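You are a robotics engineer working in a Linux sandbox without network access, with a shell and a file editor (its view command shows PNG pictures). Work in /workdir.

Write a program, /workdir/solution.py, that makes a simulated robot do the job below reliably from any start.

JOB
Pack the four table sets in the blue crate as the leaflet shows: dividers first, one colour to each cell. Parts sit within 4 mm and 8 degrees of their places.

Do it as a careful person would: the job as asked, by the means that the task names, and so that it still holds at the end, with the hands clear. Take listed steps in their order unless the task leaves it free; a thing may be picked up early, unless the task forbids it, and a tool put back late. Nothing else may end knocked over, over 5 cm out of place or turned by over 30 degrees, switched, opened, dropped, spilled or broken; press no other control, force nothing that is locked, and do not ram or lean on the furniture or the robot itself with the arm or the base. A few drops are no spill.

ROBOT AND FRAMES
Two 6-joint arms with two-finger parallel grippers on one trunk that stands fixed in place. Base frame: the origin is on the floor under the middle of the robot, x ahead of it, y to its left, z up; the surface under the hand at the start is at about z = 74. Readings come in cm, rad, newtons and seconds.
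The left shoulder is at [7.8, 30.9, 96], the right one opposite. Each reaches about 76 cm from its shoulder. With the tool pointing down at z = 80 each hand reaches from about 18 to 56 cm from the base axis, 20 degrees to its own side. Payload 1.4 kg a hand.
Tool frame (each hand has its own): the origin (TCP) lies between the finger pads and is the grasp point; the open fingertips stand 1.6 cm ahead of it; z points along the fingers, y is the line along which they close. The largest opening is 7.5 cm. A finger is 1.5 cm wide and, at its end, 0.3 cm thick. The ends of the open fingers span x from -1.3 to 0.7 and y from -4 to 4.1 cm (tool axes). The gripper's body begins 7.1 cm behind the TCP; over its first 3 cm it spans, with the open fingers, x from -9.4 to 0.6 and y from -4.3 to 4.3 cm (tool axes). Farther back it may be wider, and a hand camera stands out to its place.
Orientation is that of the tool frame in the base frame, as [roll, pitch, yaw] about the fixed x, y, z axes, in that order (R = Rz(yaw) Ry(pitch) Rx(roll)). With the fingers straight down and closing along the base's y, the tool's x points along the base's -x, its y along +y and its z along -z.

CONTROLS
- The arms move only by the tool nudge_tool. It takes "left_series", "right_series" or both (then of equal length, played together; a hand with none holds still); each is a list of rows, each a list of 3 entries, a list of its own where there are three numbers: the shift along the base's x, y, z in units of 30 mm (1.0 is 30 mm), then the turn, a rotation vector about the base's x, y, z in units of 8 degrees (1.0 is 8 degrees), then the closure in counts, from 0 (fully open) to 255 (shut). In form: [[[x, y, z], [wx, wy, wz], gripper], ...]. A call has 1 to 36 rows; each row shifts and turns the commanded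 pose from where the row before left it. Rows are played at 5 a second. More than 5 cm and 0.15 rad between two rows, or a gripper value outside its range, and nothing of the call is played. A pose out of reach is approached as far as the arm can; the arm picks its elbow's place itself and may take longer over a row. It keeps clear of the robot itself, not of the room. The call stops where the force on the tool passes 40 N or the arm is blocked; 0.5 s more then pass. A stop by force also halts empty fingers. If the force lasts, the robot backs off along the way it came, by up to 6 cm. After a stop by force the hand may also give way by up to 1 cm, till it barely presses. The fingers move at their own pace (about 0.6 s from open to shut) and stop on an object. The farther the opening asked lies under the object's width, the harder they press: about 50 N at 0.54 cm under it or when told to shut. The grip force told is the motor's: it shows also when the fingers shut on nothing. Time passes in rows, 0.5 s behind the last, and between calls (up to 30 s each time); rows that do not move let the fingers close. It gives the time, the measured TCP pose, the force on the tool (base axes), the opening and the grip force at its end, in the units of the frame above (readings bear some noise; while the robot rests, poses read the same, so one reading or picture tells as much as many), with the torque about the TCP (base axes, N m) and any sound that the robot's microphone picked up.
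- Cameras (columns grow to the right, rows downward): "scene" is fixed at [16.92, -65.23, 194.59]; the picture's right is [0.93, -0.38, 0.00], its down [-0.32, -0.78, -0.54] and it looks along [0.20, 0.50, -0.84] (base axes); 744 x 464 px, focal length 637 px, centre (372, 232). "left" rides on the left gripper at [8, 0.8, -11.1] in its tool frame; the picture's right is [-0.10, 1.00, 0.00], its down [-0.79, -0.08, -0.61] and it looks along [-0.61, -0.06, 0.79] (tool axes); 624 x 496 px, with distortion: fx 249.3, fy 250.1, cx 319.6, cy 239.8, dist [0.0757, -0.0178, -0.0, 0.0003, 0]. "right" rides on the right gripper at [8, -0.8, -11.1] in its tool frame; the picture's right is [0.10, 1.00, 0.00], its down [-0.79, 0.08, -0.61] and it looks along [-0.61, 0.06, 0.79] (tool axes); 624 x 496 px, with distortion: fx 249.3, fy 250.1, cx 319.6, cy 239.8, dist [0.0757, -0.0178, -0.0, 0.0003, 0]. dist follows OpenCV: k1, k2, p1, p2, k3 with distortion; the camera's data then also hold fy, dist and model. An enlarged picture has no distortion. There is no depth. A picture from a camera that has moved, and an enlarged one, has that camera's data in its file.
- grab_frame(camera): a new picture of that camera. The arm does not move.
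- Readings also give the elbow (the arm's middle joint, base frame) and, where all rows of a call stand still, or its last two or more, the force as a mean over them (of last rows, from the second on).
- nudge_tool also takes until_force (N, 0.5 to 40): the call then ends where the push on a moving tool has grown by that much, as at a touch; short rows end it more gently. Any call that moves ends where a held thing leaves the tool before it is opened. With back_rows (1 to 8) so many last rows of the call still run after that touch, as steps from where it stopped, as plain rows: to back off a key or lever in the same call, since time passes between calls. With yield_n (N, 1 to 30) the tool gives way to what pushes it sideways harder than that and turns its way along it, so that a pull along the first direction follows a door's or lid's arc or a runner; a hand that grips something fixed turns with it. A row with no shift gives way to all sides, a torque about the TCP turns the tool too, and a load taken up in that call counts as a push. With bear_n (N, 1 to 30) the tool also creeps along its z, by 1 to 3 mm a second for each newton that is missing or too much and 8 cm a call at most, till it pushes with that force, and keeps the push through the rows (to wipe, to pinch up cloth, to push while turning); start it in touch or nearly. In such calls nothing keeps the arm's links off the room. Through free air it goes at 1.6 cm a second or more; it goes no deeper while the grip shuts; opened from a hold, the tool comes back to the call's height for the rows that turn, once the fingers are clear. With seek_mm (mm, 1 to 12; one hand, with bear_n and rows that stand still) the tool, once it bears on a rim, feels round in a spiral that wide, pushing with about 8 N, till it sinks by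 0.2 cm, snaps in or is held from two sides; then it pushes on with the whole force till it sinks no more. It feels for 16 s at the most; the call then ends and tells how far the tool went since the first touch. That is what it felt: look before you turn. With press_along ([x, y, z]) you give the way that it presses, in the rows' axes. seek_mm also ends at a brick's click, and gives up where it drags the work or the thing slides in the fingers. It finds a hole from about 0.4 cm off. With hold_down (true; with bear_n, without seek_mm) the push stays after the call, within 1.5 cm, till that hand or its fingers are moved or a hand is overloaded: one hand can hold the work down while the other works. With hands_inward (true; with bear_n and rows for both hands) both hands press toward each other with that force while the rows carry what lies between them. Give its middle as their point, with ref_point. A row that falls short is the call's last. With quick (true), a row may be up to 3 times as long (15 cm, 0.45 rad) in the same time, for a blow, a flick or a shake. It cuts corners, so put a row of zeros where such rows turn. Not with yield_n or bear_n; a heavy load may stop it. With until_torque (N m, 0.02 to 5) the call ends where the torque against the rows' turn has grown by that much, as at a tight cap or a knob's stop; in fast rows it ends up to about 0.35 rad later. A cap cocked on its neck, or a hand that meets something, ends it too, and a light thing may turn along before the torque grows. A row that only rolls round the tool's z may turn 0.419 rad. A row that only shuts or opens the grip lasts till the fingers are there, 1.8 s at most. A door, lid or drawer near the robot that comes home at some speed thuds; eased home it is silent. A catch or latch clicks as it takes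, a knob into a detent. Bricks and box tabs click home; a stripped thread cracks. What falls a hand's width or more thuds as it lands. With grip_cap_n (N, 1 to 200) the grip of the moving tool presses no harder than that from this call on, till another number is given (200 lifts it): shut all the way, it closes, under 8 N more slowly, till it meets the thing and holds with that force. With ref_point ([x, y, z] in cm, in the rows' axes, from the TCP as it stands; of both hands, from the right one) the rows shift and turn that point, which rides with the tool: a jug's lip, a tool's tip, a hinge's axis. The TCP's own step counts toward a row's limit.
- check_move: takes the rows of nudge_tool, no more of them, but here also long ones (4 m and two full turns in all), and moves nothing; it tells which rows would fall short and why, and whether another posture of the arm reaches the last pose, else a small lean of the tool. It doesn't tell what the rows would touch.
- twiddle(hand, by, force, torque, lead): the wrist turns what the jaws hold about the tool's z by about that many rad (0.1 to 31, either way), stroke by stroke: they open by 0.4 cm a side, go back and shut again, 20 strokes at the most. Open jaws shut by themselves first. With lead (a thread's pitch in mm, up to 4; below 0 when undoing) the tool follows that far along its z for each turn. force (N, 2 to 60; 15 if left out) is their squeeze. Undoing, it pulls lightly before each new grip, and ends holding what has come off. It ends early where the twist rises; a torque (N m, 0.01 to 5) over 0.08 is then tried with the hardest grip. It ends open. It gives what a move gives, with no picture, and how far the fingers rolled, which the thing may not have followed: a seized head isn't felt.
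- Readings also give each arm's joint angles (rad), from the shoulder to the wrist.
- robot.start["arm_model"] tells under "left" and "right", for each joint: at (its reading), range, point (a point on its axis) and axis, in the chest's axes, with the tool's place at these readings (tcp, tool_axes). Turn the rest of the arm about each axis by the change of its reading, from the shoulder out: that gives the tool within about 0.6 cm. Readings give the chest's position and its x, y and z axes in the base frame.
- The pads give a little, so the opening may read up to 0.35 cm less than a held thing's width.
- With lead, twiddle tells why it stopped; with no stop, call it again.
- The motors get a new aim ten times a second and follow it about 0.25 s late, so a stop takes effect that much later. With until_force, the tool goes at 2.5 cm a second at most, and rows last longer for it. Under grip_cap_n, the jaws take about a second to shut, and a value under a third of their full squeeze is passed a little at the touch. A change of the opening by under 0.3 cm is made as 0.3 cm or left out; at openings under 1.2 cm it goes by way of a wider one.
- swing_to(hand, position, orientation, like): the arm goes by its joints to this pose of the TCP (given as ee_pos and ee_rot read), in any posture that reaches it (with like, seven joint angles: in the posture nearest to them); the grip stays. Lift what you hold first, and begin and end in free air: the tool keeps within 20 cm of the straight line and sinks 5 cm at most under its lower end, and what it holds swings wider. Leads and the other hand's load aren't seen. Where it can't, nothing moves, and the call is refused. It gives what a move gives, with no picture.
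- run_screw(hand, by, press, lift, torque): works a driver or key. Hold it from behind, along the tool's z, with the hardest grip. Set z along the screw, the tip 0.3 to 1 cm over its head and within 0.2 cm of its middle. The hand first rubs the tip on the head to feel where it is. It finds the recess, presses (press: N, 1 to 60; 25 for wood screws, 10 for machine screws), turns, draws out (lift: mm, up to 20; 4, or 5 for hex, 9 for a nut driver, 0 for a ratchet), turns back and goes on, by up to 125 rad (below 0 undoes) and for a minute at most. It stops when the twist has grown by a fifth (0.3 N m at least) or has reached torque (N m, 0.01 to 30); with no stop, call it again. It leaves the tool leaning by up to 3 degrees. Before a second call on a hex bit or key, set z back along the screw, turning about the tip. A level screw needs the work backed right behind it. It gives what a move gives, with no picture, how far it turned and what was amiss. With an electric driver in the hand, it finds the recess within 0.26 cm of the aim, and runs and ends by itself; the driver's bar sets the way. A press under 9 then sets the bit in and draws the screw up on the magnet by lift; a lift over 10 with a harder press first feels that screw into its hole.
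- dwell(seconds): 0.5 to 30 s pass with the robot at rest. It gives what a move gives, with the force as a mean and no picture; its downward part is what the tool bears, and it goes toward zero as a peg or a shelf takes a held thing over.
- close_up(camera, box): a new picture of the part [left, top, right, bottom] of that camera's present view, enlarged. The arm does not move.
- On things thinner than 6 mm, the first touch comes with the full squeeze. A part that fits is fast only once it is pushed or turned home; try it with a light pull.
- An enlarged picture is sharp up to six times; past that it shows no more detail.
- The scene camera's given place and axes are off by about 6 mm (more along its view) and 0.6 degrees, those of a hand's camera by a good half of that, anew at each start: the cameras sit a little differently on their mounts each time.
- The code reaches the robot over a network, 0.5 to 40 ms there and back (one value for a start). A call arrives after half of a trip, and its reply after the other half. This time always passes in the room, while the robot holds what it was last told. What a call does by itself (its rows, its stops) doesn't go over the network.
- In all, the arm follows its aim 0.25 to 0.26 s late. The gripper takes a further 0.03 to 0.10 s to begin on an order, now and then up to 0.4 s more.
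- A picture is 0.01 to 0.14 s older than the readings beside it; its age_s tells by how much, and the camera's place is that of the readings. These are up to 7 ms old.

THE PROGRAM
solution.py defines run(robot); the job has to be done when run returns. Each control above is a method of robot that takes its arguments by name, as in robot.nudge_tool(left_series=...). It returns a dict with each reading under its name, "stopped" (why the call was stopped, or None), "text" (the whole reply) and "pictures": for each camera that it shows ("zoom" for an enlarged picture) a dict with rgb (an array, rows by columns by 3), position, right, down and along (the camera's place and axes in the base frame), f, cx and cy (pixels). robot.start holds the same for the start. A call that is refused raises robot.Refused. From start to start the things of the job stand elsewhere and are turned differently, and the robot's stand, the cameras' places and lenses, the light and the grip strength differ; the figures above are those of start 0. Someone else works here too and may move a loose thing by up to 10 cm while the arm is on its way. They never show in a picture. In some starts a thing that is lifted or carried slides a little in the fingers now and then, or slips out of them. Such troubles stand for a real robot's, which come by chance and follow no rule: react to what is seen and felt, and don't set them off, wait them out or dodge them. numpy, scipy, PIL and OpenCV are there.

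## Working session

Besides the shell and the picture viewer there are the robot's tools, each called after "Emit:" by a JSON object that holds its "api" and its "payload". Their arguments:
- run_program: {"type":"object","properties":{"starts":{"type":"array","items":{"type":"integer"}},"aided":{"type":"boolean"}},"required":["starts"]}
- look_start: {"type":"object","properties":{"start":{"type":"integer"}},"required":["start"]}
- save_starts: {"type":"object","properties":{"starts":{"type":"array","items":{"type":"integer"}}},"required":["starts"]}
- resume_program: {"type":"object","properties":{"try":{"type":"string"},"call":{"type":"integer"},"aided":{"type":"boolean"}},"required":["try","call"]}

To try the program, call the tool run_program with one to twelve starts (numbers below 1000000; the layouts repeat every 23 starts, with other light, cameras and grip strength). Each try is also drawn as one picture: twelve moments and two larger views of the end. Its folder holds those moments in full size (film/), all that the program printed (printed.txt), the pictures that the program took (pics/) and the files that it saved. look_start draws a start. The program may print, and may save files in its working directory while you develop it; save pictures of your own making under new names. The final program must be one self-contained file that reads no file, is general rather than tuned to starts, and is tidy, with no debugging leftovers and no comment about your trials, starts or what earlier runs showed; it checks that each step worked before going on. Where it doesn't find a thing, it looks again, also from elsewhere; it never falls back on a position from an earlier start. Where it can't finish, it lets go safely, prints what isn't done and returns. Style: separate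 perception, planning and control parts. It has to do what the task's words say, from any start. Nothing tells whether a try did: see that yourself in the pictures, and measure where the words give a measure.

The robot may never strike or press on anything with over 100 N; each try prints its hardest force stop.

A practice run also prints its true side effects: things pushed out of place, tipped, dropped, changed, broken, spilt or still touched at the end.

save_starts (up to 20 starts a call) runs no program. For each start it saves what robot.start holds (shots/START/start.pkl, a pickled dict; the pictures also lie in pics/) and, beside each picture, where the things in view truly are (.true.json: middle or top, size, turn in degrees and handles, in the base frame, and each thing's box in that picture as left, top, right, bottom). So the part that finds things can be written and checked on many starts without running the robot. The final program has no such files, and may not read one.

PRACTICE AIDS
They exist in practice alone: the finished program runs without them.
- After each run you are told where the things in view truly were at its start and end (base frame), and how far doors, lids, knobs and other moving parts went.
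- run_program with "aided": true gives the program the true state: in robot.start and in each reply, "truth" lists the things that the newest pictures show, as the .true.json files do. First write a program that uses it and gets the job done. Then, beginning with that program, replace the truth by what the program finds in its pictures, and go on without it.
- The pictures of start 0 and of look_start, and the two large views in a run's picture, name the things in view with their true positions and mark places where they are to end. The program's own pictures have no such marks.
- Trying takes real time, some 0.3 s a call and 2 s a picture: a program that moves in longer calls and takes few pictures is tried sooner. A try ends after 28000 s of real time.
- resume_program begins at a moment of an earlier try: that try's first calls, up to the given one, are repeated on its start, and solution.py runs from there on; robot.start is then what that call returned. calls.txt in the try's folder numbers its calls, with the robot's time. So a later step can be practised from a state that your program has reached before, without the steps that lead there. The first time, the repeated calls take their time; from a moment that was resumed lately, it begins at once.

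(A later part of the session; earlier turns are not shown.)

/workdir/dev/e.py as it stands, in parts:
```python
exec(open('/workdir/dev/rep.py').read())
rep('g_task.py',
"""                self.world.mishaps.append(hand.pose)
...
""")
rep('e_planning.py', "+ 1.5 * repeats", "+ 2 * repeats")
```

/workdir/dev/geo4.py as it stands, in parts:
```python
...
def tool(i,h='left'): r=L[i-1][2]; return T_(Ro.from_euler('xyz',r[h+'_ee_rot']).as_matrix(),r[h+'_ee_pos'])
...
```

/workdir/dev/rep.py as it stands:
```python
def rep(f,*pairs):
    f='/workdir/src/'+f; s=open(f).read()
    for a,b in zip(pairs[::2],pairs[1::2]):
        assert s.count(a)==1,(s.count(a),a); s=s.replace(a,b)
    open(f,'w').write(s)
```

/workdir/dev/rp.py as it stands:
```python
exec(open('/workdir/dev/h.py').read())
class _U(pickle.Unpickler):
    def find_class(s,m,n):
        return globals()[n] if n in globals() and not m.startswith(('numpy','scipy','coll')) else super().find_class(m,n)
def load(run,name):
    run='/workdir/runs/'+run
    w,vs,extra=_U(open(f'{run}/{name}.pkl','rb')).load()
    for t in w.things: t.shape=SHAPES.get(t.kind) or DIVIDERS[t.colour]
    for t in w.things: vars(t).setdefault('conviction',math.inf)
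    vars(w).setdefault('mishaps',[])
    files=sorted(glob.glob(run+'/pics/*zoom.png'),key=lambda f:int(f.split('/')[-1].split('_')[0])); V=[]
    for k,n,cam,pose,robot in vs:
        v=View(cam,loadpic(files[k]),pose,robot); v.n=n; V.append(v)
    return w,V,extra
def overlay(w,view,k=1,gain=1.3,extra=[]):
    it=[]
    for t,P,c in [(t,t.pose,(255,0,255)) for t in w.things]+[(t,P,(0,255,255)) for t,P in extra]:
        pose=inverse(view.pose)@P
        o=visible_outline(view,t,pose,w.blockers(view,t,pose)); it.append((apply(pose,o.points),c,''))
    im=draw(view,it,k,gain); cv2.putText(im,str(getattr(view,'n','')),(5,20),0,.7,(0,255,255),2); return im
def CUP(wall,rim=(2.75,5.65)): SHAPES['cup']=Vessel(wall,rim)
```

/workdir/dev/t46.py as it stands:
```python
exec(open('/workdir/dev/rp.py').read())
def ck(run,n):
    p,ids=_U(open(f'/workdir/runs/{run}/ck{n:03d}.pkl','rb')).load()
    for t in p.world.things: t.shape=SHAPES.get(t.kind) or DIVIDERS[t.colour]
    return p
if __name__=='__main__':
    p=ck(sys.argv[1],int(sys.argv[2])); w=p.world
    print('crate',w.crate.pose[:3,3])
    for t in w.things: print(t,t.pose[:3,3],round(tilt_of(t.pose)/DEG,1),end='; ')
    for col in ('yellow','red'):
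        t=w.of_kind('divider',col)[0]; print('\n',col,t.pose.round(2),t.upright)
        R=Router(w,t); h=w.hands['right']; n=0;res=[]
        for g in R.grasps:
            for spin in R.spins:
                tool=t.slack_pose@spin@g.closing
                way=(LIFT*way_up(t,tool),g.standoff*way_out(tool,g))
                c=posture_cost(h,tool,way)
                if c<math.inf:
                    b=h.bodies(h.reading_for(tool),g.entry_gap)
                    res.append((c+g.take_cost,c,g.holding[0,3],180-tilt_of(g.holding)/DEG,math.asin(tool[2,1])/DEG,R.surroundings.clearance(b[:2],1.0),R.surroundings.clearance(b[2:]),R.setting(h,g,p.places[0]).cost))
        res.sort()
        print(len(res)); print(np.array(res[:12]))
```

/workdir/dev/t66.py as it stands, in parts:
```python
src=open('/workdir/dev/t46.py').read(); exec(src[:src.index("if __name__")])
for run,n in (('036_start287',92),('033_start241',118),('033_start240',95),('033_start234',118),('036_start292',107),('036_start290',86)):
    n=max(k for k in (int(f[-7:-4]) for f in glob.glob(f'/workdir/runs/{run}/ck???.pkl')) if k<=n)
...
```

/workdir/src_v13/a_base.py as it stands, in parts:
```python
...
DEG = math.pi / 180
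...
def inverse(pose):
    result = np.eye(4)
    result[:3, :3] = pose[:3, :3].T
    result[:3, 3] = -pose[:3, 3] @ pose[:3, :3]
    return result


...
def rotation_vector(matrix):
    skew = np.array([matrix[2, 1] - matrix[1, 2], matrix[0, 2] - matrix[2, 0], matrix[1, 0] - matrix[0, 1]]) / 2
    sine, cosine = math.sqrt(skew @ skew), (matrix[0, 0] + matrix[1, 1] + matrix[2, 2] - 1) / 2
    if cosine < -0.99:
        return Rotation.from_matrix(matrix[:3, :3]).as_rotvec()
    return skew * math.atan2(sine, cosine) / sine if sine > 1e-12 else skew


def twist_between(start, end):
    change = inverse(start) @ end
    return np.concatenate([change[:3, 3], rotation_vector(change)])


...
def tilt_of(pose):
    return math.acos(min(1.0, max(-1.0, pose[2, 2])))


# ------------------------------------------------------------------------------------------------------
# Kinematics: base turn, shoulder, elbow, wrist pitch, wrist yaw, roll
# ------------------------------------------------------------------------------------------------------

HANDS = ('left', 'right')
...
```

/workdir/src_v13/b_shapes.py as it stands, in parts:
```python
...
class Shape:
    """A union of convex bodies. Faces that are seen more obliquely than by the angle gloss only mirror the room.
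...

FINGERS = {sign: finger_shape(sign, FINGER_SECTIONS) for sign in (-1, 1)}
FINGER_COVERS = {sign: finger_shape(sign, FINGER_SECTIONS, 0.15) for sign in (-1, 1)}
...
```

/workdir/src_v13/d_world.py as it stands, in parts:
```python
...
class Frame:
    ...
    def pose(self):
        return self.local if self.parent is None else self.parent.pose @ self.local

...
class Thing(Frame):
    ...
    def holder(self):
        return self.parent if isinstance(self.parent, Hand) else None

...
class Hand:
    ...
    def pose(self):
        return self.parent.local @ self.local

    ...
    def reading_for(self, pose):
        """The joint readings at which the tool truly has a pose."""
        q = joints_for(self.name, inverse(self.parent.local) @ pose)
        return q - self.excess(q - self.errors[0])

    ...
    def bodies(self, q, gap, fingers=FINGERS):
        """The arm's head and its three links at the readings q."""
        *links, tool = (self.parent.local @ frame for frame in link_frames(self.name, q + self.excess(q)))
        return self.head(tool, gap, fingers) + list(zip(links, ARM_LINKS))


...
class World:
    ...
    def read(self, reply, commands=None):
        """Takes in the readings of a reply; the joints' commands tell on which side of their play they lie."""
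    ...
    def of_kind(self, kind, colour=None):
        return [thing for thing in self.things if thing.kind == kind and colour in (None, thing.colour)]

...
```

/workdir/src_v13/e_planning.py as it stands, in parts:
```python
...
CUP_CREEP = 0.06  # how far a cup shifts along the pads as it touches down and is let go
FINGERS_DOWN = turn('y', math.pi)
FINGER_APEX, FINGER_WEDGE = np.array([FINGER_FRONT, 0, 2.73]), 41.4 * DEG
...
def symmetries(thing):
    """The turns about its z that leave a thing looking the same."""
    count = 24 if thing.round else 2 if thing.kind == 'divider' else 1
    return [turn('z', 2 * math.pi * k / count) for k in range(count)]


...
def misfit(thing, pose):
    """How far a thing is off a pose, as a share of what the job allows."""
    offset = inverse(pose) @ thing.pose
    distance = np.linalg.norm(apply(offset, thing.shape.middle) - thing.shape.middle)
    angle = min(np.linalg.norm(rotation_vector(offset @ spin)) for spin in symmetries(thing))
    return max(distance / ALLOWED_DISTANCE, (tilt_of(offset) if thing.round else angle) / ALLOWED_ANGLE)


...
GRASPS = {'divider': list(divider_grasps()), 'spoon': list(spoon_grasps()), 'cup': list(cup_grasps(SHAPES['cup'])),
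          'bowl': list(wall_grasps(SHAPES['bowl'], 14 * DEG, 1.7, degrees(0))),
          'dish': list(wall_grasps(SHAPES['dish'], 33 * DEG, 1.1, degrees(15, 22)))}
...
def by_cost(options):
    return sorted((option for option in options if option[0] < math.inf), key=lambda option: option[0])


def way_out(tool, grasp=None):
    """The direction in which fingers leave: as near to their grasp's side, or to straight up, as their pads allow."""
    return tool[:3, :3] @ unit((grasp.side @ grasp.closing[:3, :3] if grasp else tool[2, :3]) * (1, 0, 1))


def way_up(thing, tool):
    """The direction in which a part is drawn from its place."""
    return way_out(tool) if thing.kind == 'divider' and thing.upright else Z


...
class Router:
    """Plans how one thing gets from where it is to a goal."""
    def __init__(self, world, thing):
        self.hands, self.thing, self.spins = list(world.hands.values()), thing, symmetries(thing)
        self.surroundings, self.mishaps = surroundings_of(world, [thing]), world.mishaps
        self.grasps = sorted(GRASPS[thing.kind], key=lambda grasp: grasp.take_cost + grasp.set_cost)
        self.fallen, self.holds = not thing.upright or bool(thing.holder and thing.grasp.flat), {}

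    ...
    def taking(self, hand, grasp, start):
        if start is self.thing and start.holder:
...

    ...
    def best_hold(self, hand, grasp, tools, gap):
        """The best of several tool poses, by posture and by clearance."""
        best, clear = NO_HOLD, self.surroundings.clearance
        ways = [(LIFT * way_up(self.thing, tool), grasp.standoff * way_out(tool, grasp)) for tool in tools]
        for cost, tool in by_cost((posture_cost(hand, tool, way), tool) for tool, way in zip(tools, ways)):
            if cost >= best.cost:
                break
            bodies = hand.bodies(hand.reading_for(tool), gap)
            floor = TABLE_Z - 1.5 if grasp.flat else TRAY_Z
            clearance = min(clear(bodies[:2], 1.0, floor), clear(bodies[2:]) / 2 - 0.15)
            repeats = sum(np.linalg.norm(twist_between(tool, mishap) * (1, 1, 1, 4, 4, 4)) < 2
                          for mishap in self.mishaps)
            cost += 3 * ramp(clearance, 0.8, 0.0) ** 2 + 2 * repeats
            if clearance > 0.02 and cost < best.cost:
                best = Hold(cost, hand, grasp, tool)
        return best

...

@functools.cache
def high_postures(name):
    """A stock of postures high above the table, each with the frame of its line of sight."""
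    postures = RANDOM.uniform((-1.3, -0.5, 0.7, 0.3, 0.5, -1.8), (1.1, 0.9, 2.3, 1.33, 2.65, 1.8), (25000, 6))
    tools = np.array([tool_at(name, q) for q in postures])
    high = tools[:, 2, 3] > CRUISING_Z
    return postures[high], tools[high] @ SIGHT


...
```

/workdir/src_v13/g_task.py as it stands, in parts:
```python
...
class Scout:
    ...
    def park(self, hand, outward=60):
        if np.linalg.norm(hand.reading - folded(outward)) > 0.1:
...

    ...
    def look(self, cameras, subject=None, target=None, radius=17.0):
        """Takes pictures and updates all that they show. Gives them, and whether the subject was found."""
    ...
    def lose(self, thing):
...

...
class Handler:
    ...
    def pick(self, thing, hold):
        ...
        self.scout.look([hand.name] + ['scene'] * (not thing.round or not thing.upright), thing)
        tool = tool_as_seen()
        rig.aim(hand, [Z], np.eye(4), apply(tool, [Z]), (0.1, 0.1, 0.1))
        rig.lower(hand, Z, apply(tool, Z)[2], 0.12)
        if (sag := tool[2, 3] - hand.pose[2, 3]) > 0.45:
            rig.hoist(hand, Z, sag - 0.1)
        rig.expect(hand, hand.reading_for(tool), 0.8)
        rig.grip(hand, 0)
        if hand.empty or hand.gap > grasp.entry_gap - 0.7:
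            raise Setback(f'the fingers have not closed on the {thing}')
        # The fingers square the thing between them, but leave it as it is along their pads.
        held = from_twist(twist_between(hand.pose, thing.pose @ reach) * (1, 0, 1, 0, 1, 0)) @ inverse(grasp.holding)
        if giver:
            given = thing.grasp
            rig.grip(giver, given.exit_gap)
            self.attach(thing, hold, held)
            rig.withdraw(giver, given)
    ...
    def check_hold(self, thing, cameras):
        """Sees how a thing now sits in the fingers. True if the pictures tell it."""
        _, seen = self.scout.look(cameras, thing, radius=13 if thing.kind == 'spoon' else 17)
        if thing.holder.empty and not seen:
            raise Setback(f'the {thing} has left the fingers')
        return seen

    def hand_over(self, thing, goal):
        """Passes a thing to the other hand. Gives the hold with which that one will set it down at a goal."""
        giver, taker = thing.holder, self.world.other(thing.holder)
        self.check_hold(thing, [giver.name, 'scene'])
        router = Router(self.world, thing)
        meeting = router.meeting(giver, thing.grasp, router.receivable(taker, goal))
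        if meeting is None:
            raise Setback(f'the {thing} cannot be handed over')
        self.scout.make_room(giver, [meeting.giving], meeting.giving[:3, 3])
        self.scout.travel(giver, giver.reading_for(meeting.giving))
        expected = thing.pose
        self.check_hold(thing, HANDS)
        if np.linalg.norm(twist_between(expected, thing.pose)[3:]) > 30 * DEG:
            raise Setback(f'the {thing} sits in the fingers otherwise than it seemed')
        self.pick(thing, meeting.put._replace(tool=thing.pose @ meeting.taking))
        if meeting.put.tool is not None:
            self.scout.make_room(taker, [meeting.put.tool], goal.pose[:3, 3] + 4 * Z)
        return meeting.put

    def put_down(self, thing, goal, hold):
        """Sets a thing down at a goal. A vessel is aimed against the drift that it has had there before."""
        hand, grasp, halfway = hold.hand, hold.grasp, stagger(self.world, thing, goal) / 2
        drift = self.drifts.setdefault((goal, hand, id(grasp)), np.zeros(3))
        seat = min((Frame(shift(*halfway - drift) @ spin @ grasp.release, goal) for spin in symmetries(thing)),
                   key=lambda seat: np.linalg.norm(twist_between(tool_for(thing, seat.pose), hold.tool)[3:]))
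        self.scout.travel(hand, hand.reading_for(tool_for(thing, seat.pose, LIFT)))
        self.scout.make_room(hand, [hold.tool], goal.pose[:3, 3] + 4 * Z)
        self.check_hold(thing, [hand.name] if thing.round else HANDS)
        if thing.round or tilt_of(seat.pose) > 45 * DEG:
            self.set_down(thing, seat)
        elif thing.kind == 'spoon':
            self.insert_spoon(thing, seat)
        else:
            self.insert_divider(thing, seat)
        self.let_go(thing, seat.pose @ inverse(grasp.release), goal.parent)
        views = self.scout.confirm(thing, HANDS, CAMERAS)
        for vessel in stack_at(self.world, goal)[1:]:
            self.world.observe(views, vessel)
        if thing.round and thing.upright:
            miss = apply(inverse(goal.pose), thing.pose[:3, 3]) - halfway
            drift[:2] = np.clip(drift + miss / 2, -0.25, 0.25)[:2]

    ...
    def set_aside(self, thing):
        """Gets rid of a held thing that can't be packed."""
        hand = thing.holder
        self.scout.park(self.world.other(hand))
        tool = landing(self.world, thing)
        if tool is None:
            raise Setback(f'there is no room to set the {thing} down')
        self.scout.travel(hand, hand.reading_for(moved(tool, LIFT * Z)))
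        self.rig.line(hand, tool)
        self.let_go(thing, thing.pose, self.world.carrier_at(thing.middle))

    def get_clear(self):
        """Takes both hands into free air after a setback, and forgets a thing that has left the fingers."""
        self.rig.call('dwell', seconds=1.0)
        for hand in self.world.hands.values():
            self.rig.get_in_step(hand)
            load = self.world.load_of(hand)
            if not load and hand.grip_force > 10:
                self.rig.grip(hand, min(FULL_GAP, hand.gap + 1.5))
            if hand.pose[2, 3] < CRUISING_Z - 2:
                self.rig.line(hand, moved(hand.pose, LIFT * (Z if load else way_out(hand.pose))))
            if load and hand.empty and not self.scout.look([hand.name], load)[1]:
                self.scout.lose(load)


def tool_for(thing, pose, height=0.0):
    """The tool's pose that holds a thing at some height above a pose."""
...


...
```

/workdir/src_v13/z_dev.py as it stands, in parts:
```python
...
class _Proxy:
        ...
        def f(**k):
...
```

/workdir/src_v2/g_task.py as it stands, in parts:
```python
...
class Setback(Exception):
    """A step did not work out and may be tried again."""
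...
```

```bash
cd /workdir; cat > /tmp/e1.py <<'E'
exec(open('/workdir/dev/rep.py').read())
rep('b_shapes.py','''FINGERS = {sign: finger_shape''','''@functools.cache
def jaw_sweep(gap):
    """The space that the fingers pass through as they shut from a gap."""
    return Shape([np.concatenate([one.corners - gap / 2 * Y, other.corners + gap / 2 * Y])
                  for one, other in zip(FINGERS[-1].solids, FINGERS[1].solids)])


FINGERS = {sign: finger_shape''')
rep('e_planning.py','''min(clear(bodies[:2], 1.0, floor), clear(bodies[2:]) / 2 - 0.15)''','''min(clear([(tool, jaw_sweep(gap))], 1.0, floor), clear(arm) / 2 - 0.15)''',
'''            bodies = hand.bodies(hand.reading_for(tool), gap)
            floor''','''            arm = hand.bodies(hand.reading_for(tool), gap)[2:]
            floor''',
'''    """The direction in which a part is drawn from its place."""
    return way_out(tool) if thing.kind == 'divider' and thing.upright else Z''','''    """The direction in which a part is drawn from its place. A divider goes along its own plane."""
    return way_out(tool) if thing.kind == 'divider' and abs(tool[2, 1]) < 0.5 else Z''',
'''FINGERS_DOWN = turn''','''WIDEST_GRIP = 5.85  # no part alone keeps the fingers farther apart
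FINGERS_DOWN = turn''')
rep('g_task.py','''hand.gap > grasp.entry_gap - 0.7:''','''hand.gap > min(grasp.entry_gap - 0.7, WIDEST_GRIP):''',
'''LIFT * (Z if load else way_out(hand.pose))''','''LIFT * (way_up(load, hand.pose) if load else way_out(hand.pose))''')
E
python3 /tmp/e1.py; sh dev/build.sh; cat dev/t6.py; for r in 287 290 298; do grep -n -B12 "grip 0 -> \(5.9\|6.0\)" runs/036_start$r/log.txt | grep -E "PICK|grip 0" | cut -c1-120; ls runs/036_start$r/ck*.pkl | tr '\n' ' ' | sed 's/runs[^ ]*ck//g'; echo; done
```

```text
2841 solution.py
exec(open('/workdir/dev/h.py').read())
def truth_world(s):
    st=pickle.load(open(f'/workdir/shots/{s}/start.pkl','rb')); w=World(st)
    for t in json.load(open(f'/workdir/shots/{s}/pics/000_scene.true.json'))['things']:
        k,c,T=truth_pose(t); w.put(Thing(k,c),T,spread_of(.1,.01))
    w.crate=w.things[0]
    y=w.of_kind('divider','yellow')[0].pose@turn('z',90*DEG)
    if y[0,0]<0: y=y@turn('z',math.pi)
    for k,c,T in [('bowl',c,y@shift(a,b)) for c,a,b in(('white',-22,9.5),('green',-9.8,9.5),('green',-22,-2.3),('white',-9.8,-2.3))]+[('spoon',c,y@shift(a,-12.8)) for c,a in(('white',-23.85),('green',-18.25),('white',-12.65),('green',-7.05))]+[('cup','green',shift(*(a*w.of_kind('cup','white')[0].pose[:3,3]+(1-a)*w.of_kind('cup','white')[1].pose[:3,3]))) for a in(1/3,2/3)]:
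        if all(np.linalg.norm(t.pose[:3,3]-T[:3,3])>5 for t in w.of_kind(k,c)): w.put(Thing(k,c),T,spread_of(.1,.01))
    return w
def gs(h): return '(o%.0f t%.0f l%.0f e%.2f)'%(h.grasp.holding[0,3],180-tilt_of(h.grasp.holding)/DEG,abs(math.asin(h.tool[2,1]))/DEG,h.hand.reading_for(h.tool)[2])
def packer(w):
    p=Packer.__new__(Packer); p.world=w; p.steps=leaflet_steps(w.crate); p.latest=None; p.handler=Handler(w,None,None); return p
if __name__=='__main__':
  for s in map(int,sys.argv[2:]):
    w=truth_world(s); t0=time.time(); out=''; p=packer(w)
    while (pl:=p.open_places()):
        t,g,_=p.choose(pl); o=' '+t.kind[0]
        if t.kind[:3] in sys.argv[1]:
          for rests in (p.rests_for(t.kind),[]):
            c=Router(w,t).best_route(g,rests)
            if not c.take: o+='XXXX'; break
            o+='%s%.1f'%(c.take.hand.name[0].upper(),c.take.cost+c.put.cost)+'H'*(c.put.hand is not c.take.hand)
            if t.kind=='divider': o+=gs(c.take)+gs(c.put)*(c.put.hand is not c.take.hand)
            elif t.kind=='spoon': o+='e'*(c.take.grasp.entry_gap>5)
            elif t.kind=='cup': o+='t%.0f'%(180-tilt_of(c.take.grasp.holding)/DEG)
            if c.stop is g: break
            w.put(t,c.stop.pose,spread_of(.1,.01),c.stop.parent); o+='>'
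          out+=o
        if t.parent is None: p.handler.vacated.append((t.kind,Frame(t.pose)))
        w.put(t,g.pose,spread_of(.1,.01),w.crate)
    print(s,w.crate.pose[:2,3].round().astype(int),out,'%.0fs'%(time.time()-t0),flush=True)
396- 442  743.2 PICK gcup7 left cost 2.3 [62.63 60.6  74.41] off -0.3 tilt 44 lean -0 elbow 1.04
404: 451  761.8   grip 0 -> 6.01 49.9
484- 547  944.6 PICK gcup7 left cost 0.0 [40.47 64.27 74.44] off -0.5 tilt 12 lean 2 elbow 1.29
493: 557  963.0   grip 0 -> 5.98 49.9
044.pkl 091.pkl 114.pkl 149.pkl 181.pkl 205.pkl 233.pkl 243.pkl 273.pkl 297.pkl 317.pkl 355.pkl 386.pkl 413.pkl 433.pkl 463.pkl 474.pkl 496.pkl 507.pkl 519.pkl 569.pkl 609.pkl 648.pkl 659.pkl 738.pkl 749.pkl 760.pkl 771.pkl 782.pkl 
401- 446  758.6 PICK gcup10 left cost 1.7 [62.59 45.66 74.41] off -0.4 tilt 35 lean -0 elbow 1.28
410: 456  778.4   grip 0 -> 6.0 52.2
045.pkl 085.pkl 134.pkl 157.pkl 184.pkl 209.pkl 247.pkl 270.pkl 297.pkl 321.pkl 332.pkl 370.pkl 394.pkl 418.pkl 437.pkl 468.pkl 490.pkl 533.pkl 544.pkl 554.pkl 565.pkl 627.pkl 630.pkl 633.pkl 636.pkl 639.pkl 642.pkl 645.pkl 648.pkl 651.pkl 654.pkl 657.pkl 660.pkl 663.pkl 666.pkl 669.pkl 
495- 556  977.9 PICK wcup10 left cost 0.9 [57.61 39.99 74.43] off -0.4 tilt 35 lean 0 elbow 1.49
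502: 564  996.1   grip 0 -> 6.04 51.0
052.pkl 128.pkl 190.pkl 206.pkl 238.pkl 261.pkl 288.pkl 311.pkl 334.pkl 361.pkl 388.pkl 407.pkl 437.pkl 455.pkl 474.pkl 493.pkl 529.pkl 547.pkl 607.pkl 654.pkl 666.pkl 677.pkl 688.pkl 699.pkl 741.pkl 
```

```bash
cd /workdir; cat > dev/t68.py <<'E'
src=open('/workdir/dev/t46.py').read(); exec(src[:src.index("if __name__")])
for run,n in (('036_start287',433),('036_start287',519),('036_start290',437),('036_start298',547)):
    p=ck(run,n); w=p.world
    print(run,n,[(str(t),t.pose[:3,3].round(1).tolist()) for t in w.of_kind('cup')])
    m=min(k for k in (int(f[-7:-4]) for f in glob.glob(f'/workdir/runs/{run}/w???.pkl')) if k>{433:442,519:547,437:446,547:556}[n])
    w=load(run,'w%03d'%m)[0]
    for t in w.of_kind('cup'):
        if t.in_crate: continue
        R=Router(w,t); hs=by_cost(R.taking(h,g,t) for h in R.hands for g in R.grasps)
        print('  ',t,t.pose[:3,3].round(1),round(tilt_of(t.pose)/DEG),[(round(h.cost,1),round(180-tilt_of(h.grasp.holding)/DEG),h.grasp.entry_gap) for h in hs[:5]])
E
python3 dev/t68.py; ls shots | tr '\n' ' '
```

```text
036_start287 433 [('white cup', [62.6, 45.0, 74.4]), ('green cup', [62.7, 52.8, 74.4]), ('green cup', [62.7, 60.6, 74.4])]
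   white cup [62.7 45.  74.4] 0 [(np.float64(0.6), 35, 7.5), (np.float64(1.0), 44, 7.5), (np.float64(1.3), 50, 7.5), (np.float64(1.7), 55, 7.5), (np.float64(1.9), 58, 7.5)]
   green cup [62.6 52.8 74.4] 0 [(np.float64(1.0), 44, 7.5), (np.float64(1.1), 35, 7.5), (np.float64(1.4), 50, 7.5), (np.float64(1.7), 55, 7.5), (np.float64(2.0), 58, 7.5)]
   green cup [62.6 60.6 74.4] 0 [(np.float64(3.5), 58, 7.5), (np.float64(4.0), 55, 7.5), (np.float64(5.7), 44, 7.5), (np.float64(6.7), 51, 7.5), (np.float64(8.6), 50, 7.5)]
   white cup [61.1 65.9 74.4] 0 [(np.float64(4.1), 58, 7.5), (np.float64(4.3), 55, 7.5), (np.float64(12.1), 50, 7.5)]
036_start287 519 [('white cup', [62.7, 44.9, 74.4]), ('green cup', [62.7, 52.7, 74.4]), ('green cup', [41.9, 20.0, 84.4]), ('white cup', [61.5, 66.2, 74.4])]
   white cup [63.  44.9 74.4] 0 [(np.float64(0.4), 35, 7.5), (np.float64(0.9), 44, 7.5), (np.float64(1.3), 50, 7.5), (np.float64(1.5), 55, 7.5), (np.float64(1.8), 58, 7.5)]
   green cup [63.1 52.6 74.4] 0 [(np.float64(0.7), 35, 7.5), (np.float64(0.8), 44, 7.5), (np.float64(1.2), 50, 7.5), (np.float64(1.5), 55, 7.5), (np.float64(1.7), 58, 7.5)]
   green cup [40.5 64.3 74.4] 2 [(np.float64(0.0), 12, 7.5), (np.float64(0.0), 0, 7.5), (np.float64(0.1), 24, 7.5), (np.float64(0.4), 35, 7.5), (np.float64(0.7), 44, 7.5)]
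   white cup [62.1 66.2 74.4] 0 [(np.float64(1.0), 50, 7.5), (np.float64(1.2), 55, 7.5), (np.float64(1.5), 58, 7.5), (np.float64(2.0), 51, 7.5), (np.float64(2.8), 61, 7.5)]
036_start290 437 [('green cup', [62.7, 37.7, 74.4]), ('white cup', [62.6, 29.9, 74.4]), ('green cup', [62.8, 45.4, 74.4])]
   green cup [62.6 37.9 74.4] 0 [(np.float64(0.6), 35, 7.5), (np.float64(0.7), 44, 7.5), (np.float64(1.0), 50, 7.5), (np.float64(1.0), 24, 7.5), (np.float64(1.4), 55, 7.5)]
   white cup [62.6 30.1 74.4] 0 [(np.float64(0.6), 35, 7.5), (np.float64(0.7), 24, 7.5), (np.float64(1.0), 44, 7.5), (np.float64(1.3), 50, 7.5), (np.float64(1.6), 55, 7.5)]
   green cup [62.6 45.7 74.4] 0 [(np.float64(1.8), 35, 7.5), (np.float64(2.3), 50, 7.5), (np.float64(2.3), 44, 7.5), (np.float64(2.4), 44, 7.5), (np.float64(2.7), 55, 7.5)]
   white cup [61.3 51.3 74.4] 0 [(np.float64(1.3), 44, 7.5), (np.float64(1.4), 50, 7.5), (np.float64(2.0), 55, 7.5), (np.float64(2.2), 35, 7.5), (np.float64(2.6), 58, 7.5)]
036_start298 547 [('white cup', [57.3, 40.0, 74.4]), ('green cup', [57.2, 55.5, 74.4]), ('white cup', [37.9, 28.4, 75.7])]
   white cup [57.6 40.  74.4] 0 [(np.float64(1.0), 44, 7.5), (np.float64(1.3), 50, 7.5), (np.float64(1.8), 35, 7.5), (np.float64(2.0), 55, 7.5), (np.float64(2.6), 58, 7.5)]
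   green cup [57.6 55.7 74.4] 0 [(np.float64(0.4), 35, 7.5), (np.float64(0.7), 44, 7.5), (np.float64(1.0), 50, 7.5), (np.float64(1.2), 55, 7.5), (np.float64(1.4), 58, 7.5)]
   green cup [55.7 45.2 74.4] 0 [(np.float64(0.4), 35, 7.5), (np.float64(0.7), 44, 7.5), (np.float64(1.0), 50, 7.5), (np.float64(1.3), 24, 7.5), (np.float64(1.5), 55, 7.5)]
0 1 10 106 11 12 123 13 14 145 149 15 156 159 16 17 18 19 2 20 21 22 23 24 25 26 27 28 29 3 30 31 32 33 34 35 36 37 38 39 4 47 5 50 54 56 6 62 66 7 73 8 83 9 96 
```

```bash
cd /workdir; cat > /tmp/e2.py <<'E'
exec(open('/workdir/dev/rep.py').read())
rep('e_planning.py','''

# ------------------------------------------------------------------------------------------------------
# Free space''','''

def grasp_as_seen(thing):
    """The grasp with which a thing is held. It is a new one if the thing has turned out to sit the other way round."""
    holding = inverse(thing.local)
    if any(angle_between(spin @ thing.grasp.holding, holding) < 60 * DEG for spin in symmetries(thing)):
        return thing.grasp
    return thing.grasp._replace(closing=holding, holding=holding, side=-holding[:3, 2])


# ------------------------------------------------------------------------------------------------------
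# Free space''',
'''        self.grasps = sorted(GRASPS[thing.kind], key=lambda grasp: grasp.take_cost + grasp.set_cost)
''','''        self.grasps = sorted(GRASPS[thing.kind] + [thing.grasp] * bool(thing.holder),
                             key=lambda grasp: grasp.take_cost + grasp.set_cost)
''',
'''min(np.linalg.norm(rotation_vector(offset @ spin)) for spin''','''min(angle_between(offset, spin) for spin''')
rep('g_task.py','''        _, seen = self.scout.look(cameras, thing, radius=13 if thing.kind == 'spoon' else 17)
        if thing.holder.empty and not seen:
            raise Setback(f'the {thing} has left the fingers')
''','''        _, seen = self.scout.look(cameras, thing, radius=13 if thing.kind == 'spoon' else 17)
        if thing.holder.empty and not seen:
            raise Setback(f'the {thing} has left the fingers')
        if grasp_as_seen(thing) is not thing.grasp:
            raise Setback(f'the {thing} sits in the fingers otherwise than it seemed')
''',
'''        expected = thing.pose
        self.check_hold(thing, HANDS)
        if np.linalg.norm(twist_between(expected, thing.pose)[3:]) > 30 * DEG:
            raise Setback(f'the {thing} sits in the fingers otherwise than it seemed')
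''','''        self.check_hold(thing, HANDS)
''',
'''                self.scout.lose(load)
''','''                self.scout.lose(load)
            elif load:
                load.grasp = grasp_as_seen(load)
''',
'''        if tool is None:
            raise Setback(f'there is no room''','''        if tool is None:
            self.scout.park(hand, 0)
            raise Setback(f'there is no room''',
'''key=lambda seat: np.linalg.norm(twist_between(tool_for(thing, seat.pose), hold.tool)[3:]))''','''key=lambda seat: angle_between(tool_for(thing, seat.pose), hold.tool))''')
E
python3 /tmp/e2.py; sed -n 1,120p src/a_base.py
```

```text
"""Pack four table sets into the blue crate as the leaflet shows.

GEOMETRY    poses, the arms' kinematics, and the shapes of the hand and of the parts
PERCEPTION  finds things in pictures, and tracks them together with the arms' own errors
PLANNING    chooses the arm, the grasp and free paths
CONTROL     drives the soft joints to true poses
TASK        the leaflet's steps, each one checked

Lengths are in cm and angles in rad. A pose is a 4 x 4 matrix. A twist is a small change of a pose in
its own axes: a shift, then a rotation vector.
"""
import contextlib
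import functools
import itertools
import math
from collections import Counter, namedtuple

import cv2
import numpy as np
from scipy.ndimage import gaussian_filter1d, maximum_filter1d
from scipy.optimize import linear_sum_assignment
from scipy.spatial import ConvexHull, KDTree
from scipy.spatial.transform import Rotation

# ======================================================================================================
# GEOMETRY
# ======================================================================================================

DEG = math.pi / 180
X, Y, Z = np.eye(3)
TABLE_Z = 74.0
TRAY_Z = TABLE_Z + 0.4


def shift(x=0.0, y=0.0, z=0.0):
    pose = np.eye(4)
    pose[:3, 3] = x, y, z
    return pose


def turn(axis, angle):
    """A rotation about the axis named 'x', 'y' or 'z'."""
    i, j = {'x': (1, 2), 'y': (2, 0), 'z': (0, 1)}[axis]
    pose = np.eye(4)
    pose[i, i] = pose[j, j] = math.cos(angle)
    pose[j, i] = math.sin(angle)
    pose[i, j] = -pose[j, i]
    return pose


def inverse(pose):
    result = np.eye(4)
    result[:3, :3] = pose[:3, :3].T
    result[:3, 3] = -pose[:3, 3] @ pose[:3, :3]
    return result


def from_twist(twist):
    pose = shift(*twist[:3])
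    pose[:3, :3] = cv2.Rodrigues(np.array(twist[3:], float))[0]
    return pose


def rotation_vector(matrix):
    skew = np.array([matrix[2, 1] - matrix[1, 2], matrix[0, 2] - matrix[2, 0], matrix[1, 0] - matrix[0, 1]]) / 2
    sine, cosine = math.sqrt(skew @ skew), (matrix[0, 0] + matrix[1, 1] + matrix[2, 2] - 1) / 2
    if cosine < -0.99:
        return Rotation.from_matrix(matrix[:3, :3]).as_rotvec()
    return skew * math.atan2(sine, cosine) / sine if sine > 1e-12 else skew


def twist_between(start, end):
    change = inverse(start) @ end
    return np.concatenate([change[:3, 3], rotation_vector(change)])


def apply(pose, points):
    return np.asarray(points) @ pose[:3, :3].T + pose[:3, 3]


def moved(pose, vector):
    """The pose shifted by a vector that is given in the parent's axes."""
    return shift(*vector) @ pose


def plumb(pose, origin):
    """The upright pose at an origin that faces the same way."""
    return shift(*origin) @ turn('z', math.atan2(pose[1, 0], pose[0, 0]))


def unit(vectors):
    return vectors / (np.linalg.norm(vectors, axis=-1, keepdims=True) + 1e-12)


def ramp(value, zero, one):
    return np.clip((value - zero) / (one - zero), 0, 1)


def tilt_of(pose):
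    return math.acos(min(1.0, max(-1.0, pose[2, 2])))


# ------------------------------------------------------------------------------------------------------
# Kinematics: base turn, shoulder, elbow, wrist pitch, wrist yaw, roll
# ------------------------------------------------------------------------------------------------------

HANDS = ('left', 'right')
SIDE = {'left': 1, 'right': -1}
JOINT_LOW = np.array([-2.48, -1.43, 0.45, -1.51, 0.14, -2.03])
JOINT_HIGH = np.array([2.91, 1.95, 2.95, 1.51, 3.0, 2.03])
SHOULDER_OFFSET, UPPER_ARM, FOREARM, WRIST_LINK = 2.0, 26.4, (24.5, 0.0, 6.0), 7.4
WRIST_TO_TOOL = turn('y', math.pi / 2) @ shift(4.4, 0, 16.63)
TOOL_TO_WRIST = inverse(WRIST_TO_TOOL)


def arm_base(hand):
    return np.array([6.0, 30.0 * SIDE[hand], 96.0])


def link_frames(hand, q):
```

```bash
cd /workdir; grep -n "^class LooseSearch" src/c_perception.py; sed -n '/^def loose_spread/,/^def /p;' src/*.py | head -20; sed -n '/^class LooseSearch/,$p' src/c_perception.py; cat dev/rp.py; for r in 280 283; do grep -E "PICK .cup|PUT .cup|PLACED .cup|DROPP|SETBACK|FOUND" runs/036_start$r/log.txt | cut -c1-170 | tail -n +6 | head -30; echo; done
```

```text
353:class LooseSearch:
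def loose_spread(shape, size):
    """The spread of a thing whose every point may be off by some size."""
    sides = np.ptp(shape.corners, axis=0)
    turns = 3 * size / np.sqrt(sides @ sides - sides ** 2) * (1, 1, not isinstance(shape, Vessel))
    return spread_of(size, turns, shift(*shape.middle))


def adjoint(pose):
class LooseSearch:
    """Rates poses in the room of a thing that may lie anyhow, by its traces in several pictures."""

    def __init__(self, views, thing, known, centre):
        self.traces = [Traces(view, thing, known, centre) for view in views]
        self.shape, self.centre, self.brim = thing.shape, centre, len(BRIMS[thing.kind])
        self.points = np.vstack([BRIMS[thing.kind], thing.shape.surface_points(24)])

    def scores(self, poses):
        points = (self.points @ poses[:, :3, :3].transpose(0, 2, 1) + poses[:, None, :3, 3]).astype(np.float32)
        overturned = isinstance(self.shape, Vessel) & (poses[:, 2, 2] < -0.3)
        total = np.minimum(points[..., 2].min(axis=1) - TABLE_Z, 0) - overturned
        for traces in self.traces:
            pixels, signs = traces.at(points)
            brim, (_, real, imaginary) = pixels[:, :self.brim], np.moveaxis(signs[:, :self.brim], 2, 0)
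            x, y = np.moveaxis(np.roll(brim, 1, axis=1) - np.roll(brim, -1, axis=1), 2, 0)
            along = ((y * y - x * x) * real - 2 * x * y * imaginary) / (x * x + y * y + 1)
            total += 2 * np.maximum(along, 0).mean(axis=1) + signs[:, self.brim:, 0].mean(axis=1)
        return total / len(self.traces)

    def seeds(self):
        """Points in the room at which the most pictures show edges."""
        points = RANDOM.uniform((-22, -22, 0), (22, 22, 9), (800, 500, 3)) + (*self.centre[:2], TABLE_Z)
        strength = sum(np.log(np.linalg.norm(traces.at(points)[1][..., 1:], axis=2) + 0.1) for traces in self.traces)
        return points.reshape(-1, 3)[np.argsort(-strength.ravel())[:1000]]

    def candidates(self, attitudes):
        """Likely poses, the best first. Half of the tries start from given attitudes, turned about the vertical."""
        seeds, starts, count = self.seeds(), [], 8000
        for batch in range(6):
            poses = poses_from_twists(np.pad(Rotation.random(count, RANDOM).as_rotvec(), ((0, 0), (3, 0))))
            if batch % 2:
                poses = spun(RANDOM.uniform(-math.pi, math.pi, count)) @ RANDOM.choice(attitudes, count)
            anchors = np.einsum('nij,nj->ni', poses[:, :3, :3], RANDOM.choice(self.points[:self.brim], count))
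            poses[:, :3, 3] = RANDOM.choice(seeds, count) - anchors
            starts.extend(poses[np.argsort(-self.scores(poses))[:25]])
        poses, _ = climb(self.scores, np.array(starts), loose_spread(self.shape, 0.5), 5, 40)
        poses, scores = climb(self.scores, apart(poses, 0.7, 30), loose_spread(self.shape, 0.35), 8)
        return apart(poses[scores > 0.1], 1.0, 8)


def spun(yaws):
    return poses_from_twists(np.outer(yaws, (0, 0, 0, 0, 0, 1)))


def on_table(points):
    return (points[..., 0] > 15) & (points[..., 0] < 75) & (abs(points[..., 1]) < 90)


def apart(poses, distance, count):
    """The first poses that keep a distance from each other."""
    chosen = []
    while len(poses) and len(chosen) < count:
        chosen.append(poses[0])
        poses = poses[np.linalg.norm(poses[:, :3, 3] - poses[0, :3, 3], axis=1) > distance]
    return np.array(chosen)


def spread_of(shifts, turns, about=np.eye(4)):
    """The covariance of a twist, from the deviations along and about the axes of the frame `about`."""
    root = adjoint(about) * np.concatenate([np.broadcast_to(shifts, 3), np.broadcast_to(turns, 3)])
    return root @ root.T + 1e-10 * np.eye(6)


def resting_spread(pose, slide, spin, rise=0.02, tip=0.002):
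    """The spread of a thing that rests on a level surface; tip may differ about its x and its y."""
    return spread_of((slide, slide, rise), (*np.broadcast_to(tip, 2), spin), inverse(pose) @ plumb(pose, pose[:3, 3]))


def loose_spread(shape, size):
    """The spread of a thing whose every point may be off by some size."""
    sides = np.ptp(shape.corners, axis=0)
    turns = 3 * size / np.sqrt(sides @ sides - sides ** 2) * (1, 1, not isinstance(shape, Vessel))
    return spread_of(size, turns, shift(*shape.middle))


def adjoint(pose):
    """Turns a twist of a frame into the twist of its parent that moves the frame alike."""
    matrix = np.zeros((6, 6))
    matrix[:3, :3] = matrix[3:, 3:] = pose[:3, :3]
    matrix[:3, 3:] = np.cross(pose[:3, 3], pose[:3, :3].T).T
    return matrix
exec(open('/workdir/dev/h.py').read())
class _U(pickle.Unpickler):
    def find_class(s,m,n):
        return globals()[n] if n in globals() and not m.startswith(('numpy','scipy','coll')) else super().find_class(m,n)
def load(run,name):
    run='/workdir/runs/'+run
    w,vs,extra=_U(open(f'{run}/{name}.pkl','rb')).load()
    for t in w.things: t.shape=SHAPES.get(t.kind) or DIVIDERS[t.colour]
    for t in w.things: vars(t).setdefault('conviction',math.inf)
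    vars(w).setdefault('mishaps',[])
    files=sorted(glob.glob(run+'/pics/*zoom.png'),key=lambda f:int(f.split('/')[-1].split('_')[0])); V=[]
    for k,n,cam,pose,robot in vs:
        v=View(cam,loadpic(files[k]),pose,robot); v.n=n; V.append(v)
    return w,V,extra
def overlay(w,view,k=1,gain=1.3,extra=[]):
    it=[]
    for t,P,c in [(t,t.pose,(255,0,255)) for t in w.things]+[(t,P,(0,255,255)) for t,P in extra]:
        pose=inverse(view.pose)@P
        o=visible_outline(view,t,pose,w.blockers(view,t,pose)); it.append((apply(pose,o.points),c,''))
    im=draw(view,it,k,gain); cv2.putText(im,str(getattr(view,'n','')),(5,20),0,.7,(0,255,255),2); return im
def CUP(wall,rim=(2.75,5.65)): SHAPES['cup']=Vessel(wall,rim)
 442  726.4 PUT wcup14 [39.95 59.2  74.36] cost 0.4 elbow 2.08
 464  757.4 PLACED wcup14 [-0.5  1.8  0.1] tilt 1.3 misfit 0.35 stag [0. 0.] 
 464  757.4 PICK wcup14 left cost 0.0 [39.84 59.41 74.37] off -0.5 tilt 12 lean 1 elbow 1.46
 474  774.1 PUT wcup14 [-6.47  6.47  1.7 ] cost 0.0 elbow 1.89
 487  791.0 PLACED wcup14 [-3.6  0.6 -0.2] tilt 0.4 misfit 0.91 stag [-1.9  0.6] 
 488  794.7 PICK wcup14 left cost 0.6 [42.24 28.74 75.68] off -0.6 tilt 0 lean 0 elbow 1.75
 498  811.2 PUT wcup14 [-6.47  6.47  1.7 ] cost 0.1 elbow 1.63
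 510  826.9 PLACED wcup14 [-0.   0.1  0.1] tilt 0.6 misfit 0.08 stag [-1.8  0.8] 
 510  826.9 PICK gcup16 left cost 0.7 [62.81 55.55 74.41] off -0.3 tilt 44 lean -0 elbow 1.03
 520  847.3 TEXT DROPPING gcup16 0.77
 523  851.3 SETBACK the held thing left the tool
 536  874.3 FOUND 19 gcup19 [54.9 50.5 74.4]  MISSING {}
 537  883.2 PICK gcup8 left cost 0.7 [62.78 47.76 74.41] off -0.4 tilt 35 lean -0 elbow 1.02
 543  889.9 SETBACK the green cup is not where it was
 555  913.2 FOUND 18 MISSING {('cup', 'green'): 1}
 562  925.4 FOUND 18 MISSING {('cup', 'green'): 1}
 570  944.7 FOUND 18 MISSING {('cup', 'green'): 1}
 577  956.4 FOUND 18 MISSING {('cup', 'green'): 1}
 584  971.1 FOUND 18 MISSING {('cup', 'green'): 1}
 593  994.5 FOUND 18 MISSING {('cup', 'green'): 1}
 594 1000.2 PICK wcup5 left cost 0.4 [62.7  40.01 74.42] off -0.4 tilt 35 lean -0 elbow 1.22
 603 1017.5 TEXT DROPPING wcup5 -0.56
 606 1021.9 SETBACK the held thing left the tool
 619 1043.6 FOUND 18 wcup20 [60.7 45.2 76.9]  MISSING {('cup', 'green'): 1}
 626 1062.1 FOUND 18 MISSING {('cup', 'green'): 1}
 634 1079.2 FOUND 19 gcup21 [61.  52.9 75.8]  MISSING {}
 635 1087.9 PICK wcup20 left cost 4.5 [60.62 45.18 76.88] off -0.3 tilt 62 lean 8 elbow 1.43
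 647 1108.3 PUT wcup20 [39.84 -0.22 74.4 ] cost 4.0 elbow 1.59
 664 1132.1 PLACED wcup20 [-0.1  1.3  0.2] tilt 0.5 misfit 0.31 stag [0. 0.] 
 665 1135.5 PICK wcup20 left cost 0.1 [39.62 -0.42 74.42] off -0.5 tilt 24 lean 0 elbow 1.48

 459  771.6 PICK wcup9 left cost 1.9 [62.65 68.69 74.4 ] off 0.2 tilt 58 lean -0 elbow 0.95
 470  793.2 TEXT DROPPING wcup9 0.61
 473  797.5 SETBACK the held thing left the tool
 486  822.8 FOUND 19 wcup19 [60.8 64.6 76.8]  MISSING {}
 487  832.2 PICK gcup17 left cost 1.5 [62.62 60.76 74.41] off -0.1 tilt 50 lean -0 elbow 0.95
 496  849.2 TEXT DROPPING gcup17 0.86
 499  853.2 SETBACK the held thing left the tool
 512  875.9 FOUND 19 gcup20 [52.3 61.5 74.4]  MISSING {}
 513  886.0 PICK gcup20 left cost 0.6 [52.32 61.53 74.4 ] off -0.5 tilt 24 lean 0 elbow 1.00
 519  891.0 SETBACK the green cup is not where it was
 531  916.3 FOUND 19 gcup21 [52.  68.3 72.9]  MISSING {}
 532  925.4 PICK gcup14 left cost 1.0 [62.61 52.97 74.43] off -0.3 tilt 44 lean -0 elbow 1.16
 542  945.6 PUT gcup14 [-6.47 -6.47  1.7 ] cost 2.1 elbow 2.08
 557  965.5 PLACED gcup14 [ 1.5  1.  -0.3] tilt 1.0 misfit 0.33 stag [1.1 0.8] 
 557  965.5 PICK gcup21 left cost 0.1 [53.12 68.93 73.69] off -0.5 tilt 24 lean 18 elbow 1.14
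 563  972.2 SETBACK the green cup is not where it was
 575  996.6 FOUND 18 MISSING {('cup', 'green'): 1}
 582 1012.6 FOUND 18 MISSING {('cup', 'green'): 1}
 589 1024.5 FOUND 18 MISSING {('cup', 'green'): 1}
 596 1038.1 FOUND 19 gcup22 [51.2 66.6 74.4]  MISSING {}
 597 1047.5 PICK wcup4 left cost 0.4 [62.55 45.26 74.41] off -0.4 tilt 35 lean 0 elbow 1.15
 606 1063.7 PUT wcup4 [-6.47  6.47  1.7 ] cost 0.7 elbow 1.86
 618 1079.4 PLACED wcup4 [-1.4  2.7  0.1] tilt 0.3 misfit 0.81 stag [0.5 2.3] 
 619 1082.9 PICK wcup4 left cost 0.7 [43.   33.87 75.71] off -0.6 tilt 0 lean -0 elbow 1.74
 628 1098.0 PUT wcup4 [-6.47  6.47  1.7 ] cost 0.2 elbow 1.78
 642 1115.0 PLACED wcup4 [-0.3  0.5  0.1] tilt 0.2 misfit 0.14 stag [0.5 2.6] 
 643 1119.8 PICK gcup22 left cost 0.4 [52.57 66.81 74.41] off -0.4 tilt 35 lean 0 elbow 1.09
 649 1125.7 SETBACK the green cup is not where it was
 661 1149.9 FOUND 18 MISSING {('cup', 'green'): 1}
 668 1162.5 FOUND 18 MISSING {('cup', 'green'): 1}
```

```bash
cd /workdir; cat > /tmp/e3.py <<'E'
exec(open('/workdir/dev/rep.py').read())
rep('a_base.py','''def apply(pose, points):''','''def angle_between(start, end):
    return np.linalg.norm(twist_between(start, end)[3:])


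def apply(pose, points):''')
E
python3 /tmp/e3.py; sh dev/build.sh; cat dev/h.py | head -30; cat dev/sh.py; ls runs/036_start283/ov5[0-6]*.jpg runs/036_start280/ov5[4-5]*.jpg | tr '\n' ' '; python3 dev/sh.py 036_start283 3 507 509 511 517 528 530
```

```text
2856 solution.py
import sys,glob,json,pickle,time,os
os.environ['OMP_NUM_THREADS']='1';os.environ['OPENBLAS_NUM_THREADS']='1'
for _f in sorted(glob.glob('/workdir/'+os.environ.get('SRC','src')+'/[a-y]_*.py')): exec(compile(open(_f).read(),_f,'exec'))
np.set_printoptions(precision=2,suppress=True,linewidth=170)
def undist(p):
    p=dict(p)
    if p.get('dist') is not None:
        K=np.array([[p['f'],0,p['cx']],[0,p['fy'],p['cy']],[0,0,1]]);K2=K.copy();K2[1,1]=p['f']
        p['rgb']=cv2.undistort(np.ascontiguousarray(p['rgb']),K,np.array(p['dist']),None,K2)
    return p
def loadpic(f):
    j=json.load(open(f[:-3]+'json')); j['rgb']=cv2.imread(f)[:,:,::-1]; return undist(j)
def draw(view,items,k=2,gain=1.3):
    im=cv2.resize(np.clip(view.rgb[:,:,::-1]*gain,0,255).astype(np.uint8),None,fx=k,fy=k,interpolation=cv2.INTER_CUBIC)
    for pts,col,txt in items:
        u=(view.project(pts)+.5)*k-.5
        for p in u: cv2.circle(im,(int(p[0]*16),int(p[1]*16)),14,col,-1,cv2.LINE_AA,4)
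        if txt and len(u): cv2.putText(im,txt,tuple(u.mean(0).astype(int)),0,.45,(0,255,255),1)
    return im
def overlay(w,view,k=2,txt={},gain=1.3):
    it=[]
    for t in w.things:
        pose=inverse(w.cameras[view.camera].pose)@t.pose
        o=visible_outline(view,t,pose,w.blockers(view.camera,t,pose)); it.append((apply(pose,o.points),(255,0,255),txt.get(t,'')))
    return draw(view,it,k,gain)
def sheet(ims,nc,out='/workdir/dev/a.png'):
    H=max(i.shape[0] for i in ims);W=max(i.shape[1] for i in ims)
    ims=[np.pad(i,((0,H-i.shape[0]),(0,W-i.shape[1]),(0,0))) for i in ims]
    while len(ims)%nc: ims.append(ims[0]*0)
    cv2.imwrite(out,np.vstack([np.hstack(ims[i:i+nc]) for i in range(0,len(ims),nc)]))
import cv2,numpy as np,sys
r='/workdir/runs/'+sys.argv[1]+'/'; nc=int(sys.argv[2]); W=1860//nc if nc>2 else 900
ims=[cv2.resize(cv2.imread(r+f'ov{int(n):03d}.jpg'),(W,int(W*.795)),interpolation=cv2.INTER_AREA) for n in sys.argv[3:]]
while len(ims)%nc: ims.append(ims[0]*0)
cv2.imwrite('/workdir/dev/a.png',np.vstack([np.hstack(ims[i:i+nc]) for i in range(0,len(ims),nc)]))
runs/036_start280/ov540.jpg runs/036_start280/ov541.jpg runs/036_start280/ov542.jpg runs/036_start280/ov543.jpg runs/036_start280/ov550.jpg runs/036_start280/ov552.jpg runs/036_start280/ov554.jpg runs/036_start280/ov555.jpg runs/036_start280/ov557.jpg runs/036_start280/ov559.jpg runs/036_start283/ov503.jpg runs/036_start283/ov507.jpg runs/036_start283/ov509.jpg runs/036_start283/ov511.jpg runs/036_start283/ov512.jpg runs/036_start283/ov516.jpg runs/036_start283/ov517.jpg runs/036_start283/ov518.jpg runs/036_start283/ov519.jpg runs/036_start283/ov526.jpg runs/036_start283/ov528.jpg runs/036_start283/ov530.jpg runs/036_start283/ov531.jpg runs/036_start283/ov535.jpg runs/036_start283/ov537.jpg runs/036_start283/ov544.jpg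 runs/036_start283/ov546.jpg runs/036_start283/ov547.jpg runs/036_start283/ov548.jpg runs/036_start283/ov556.jpg runs/036_start283/ov557.jpg runs/036_start283/ov560.jpg runs/036_start283/ov561.jpg runs/036_start283/ov562.jpg runs/036_start283/ov563.jpg 
```

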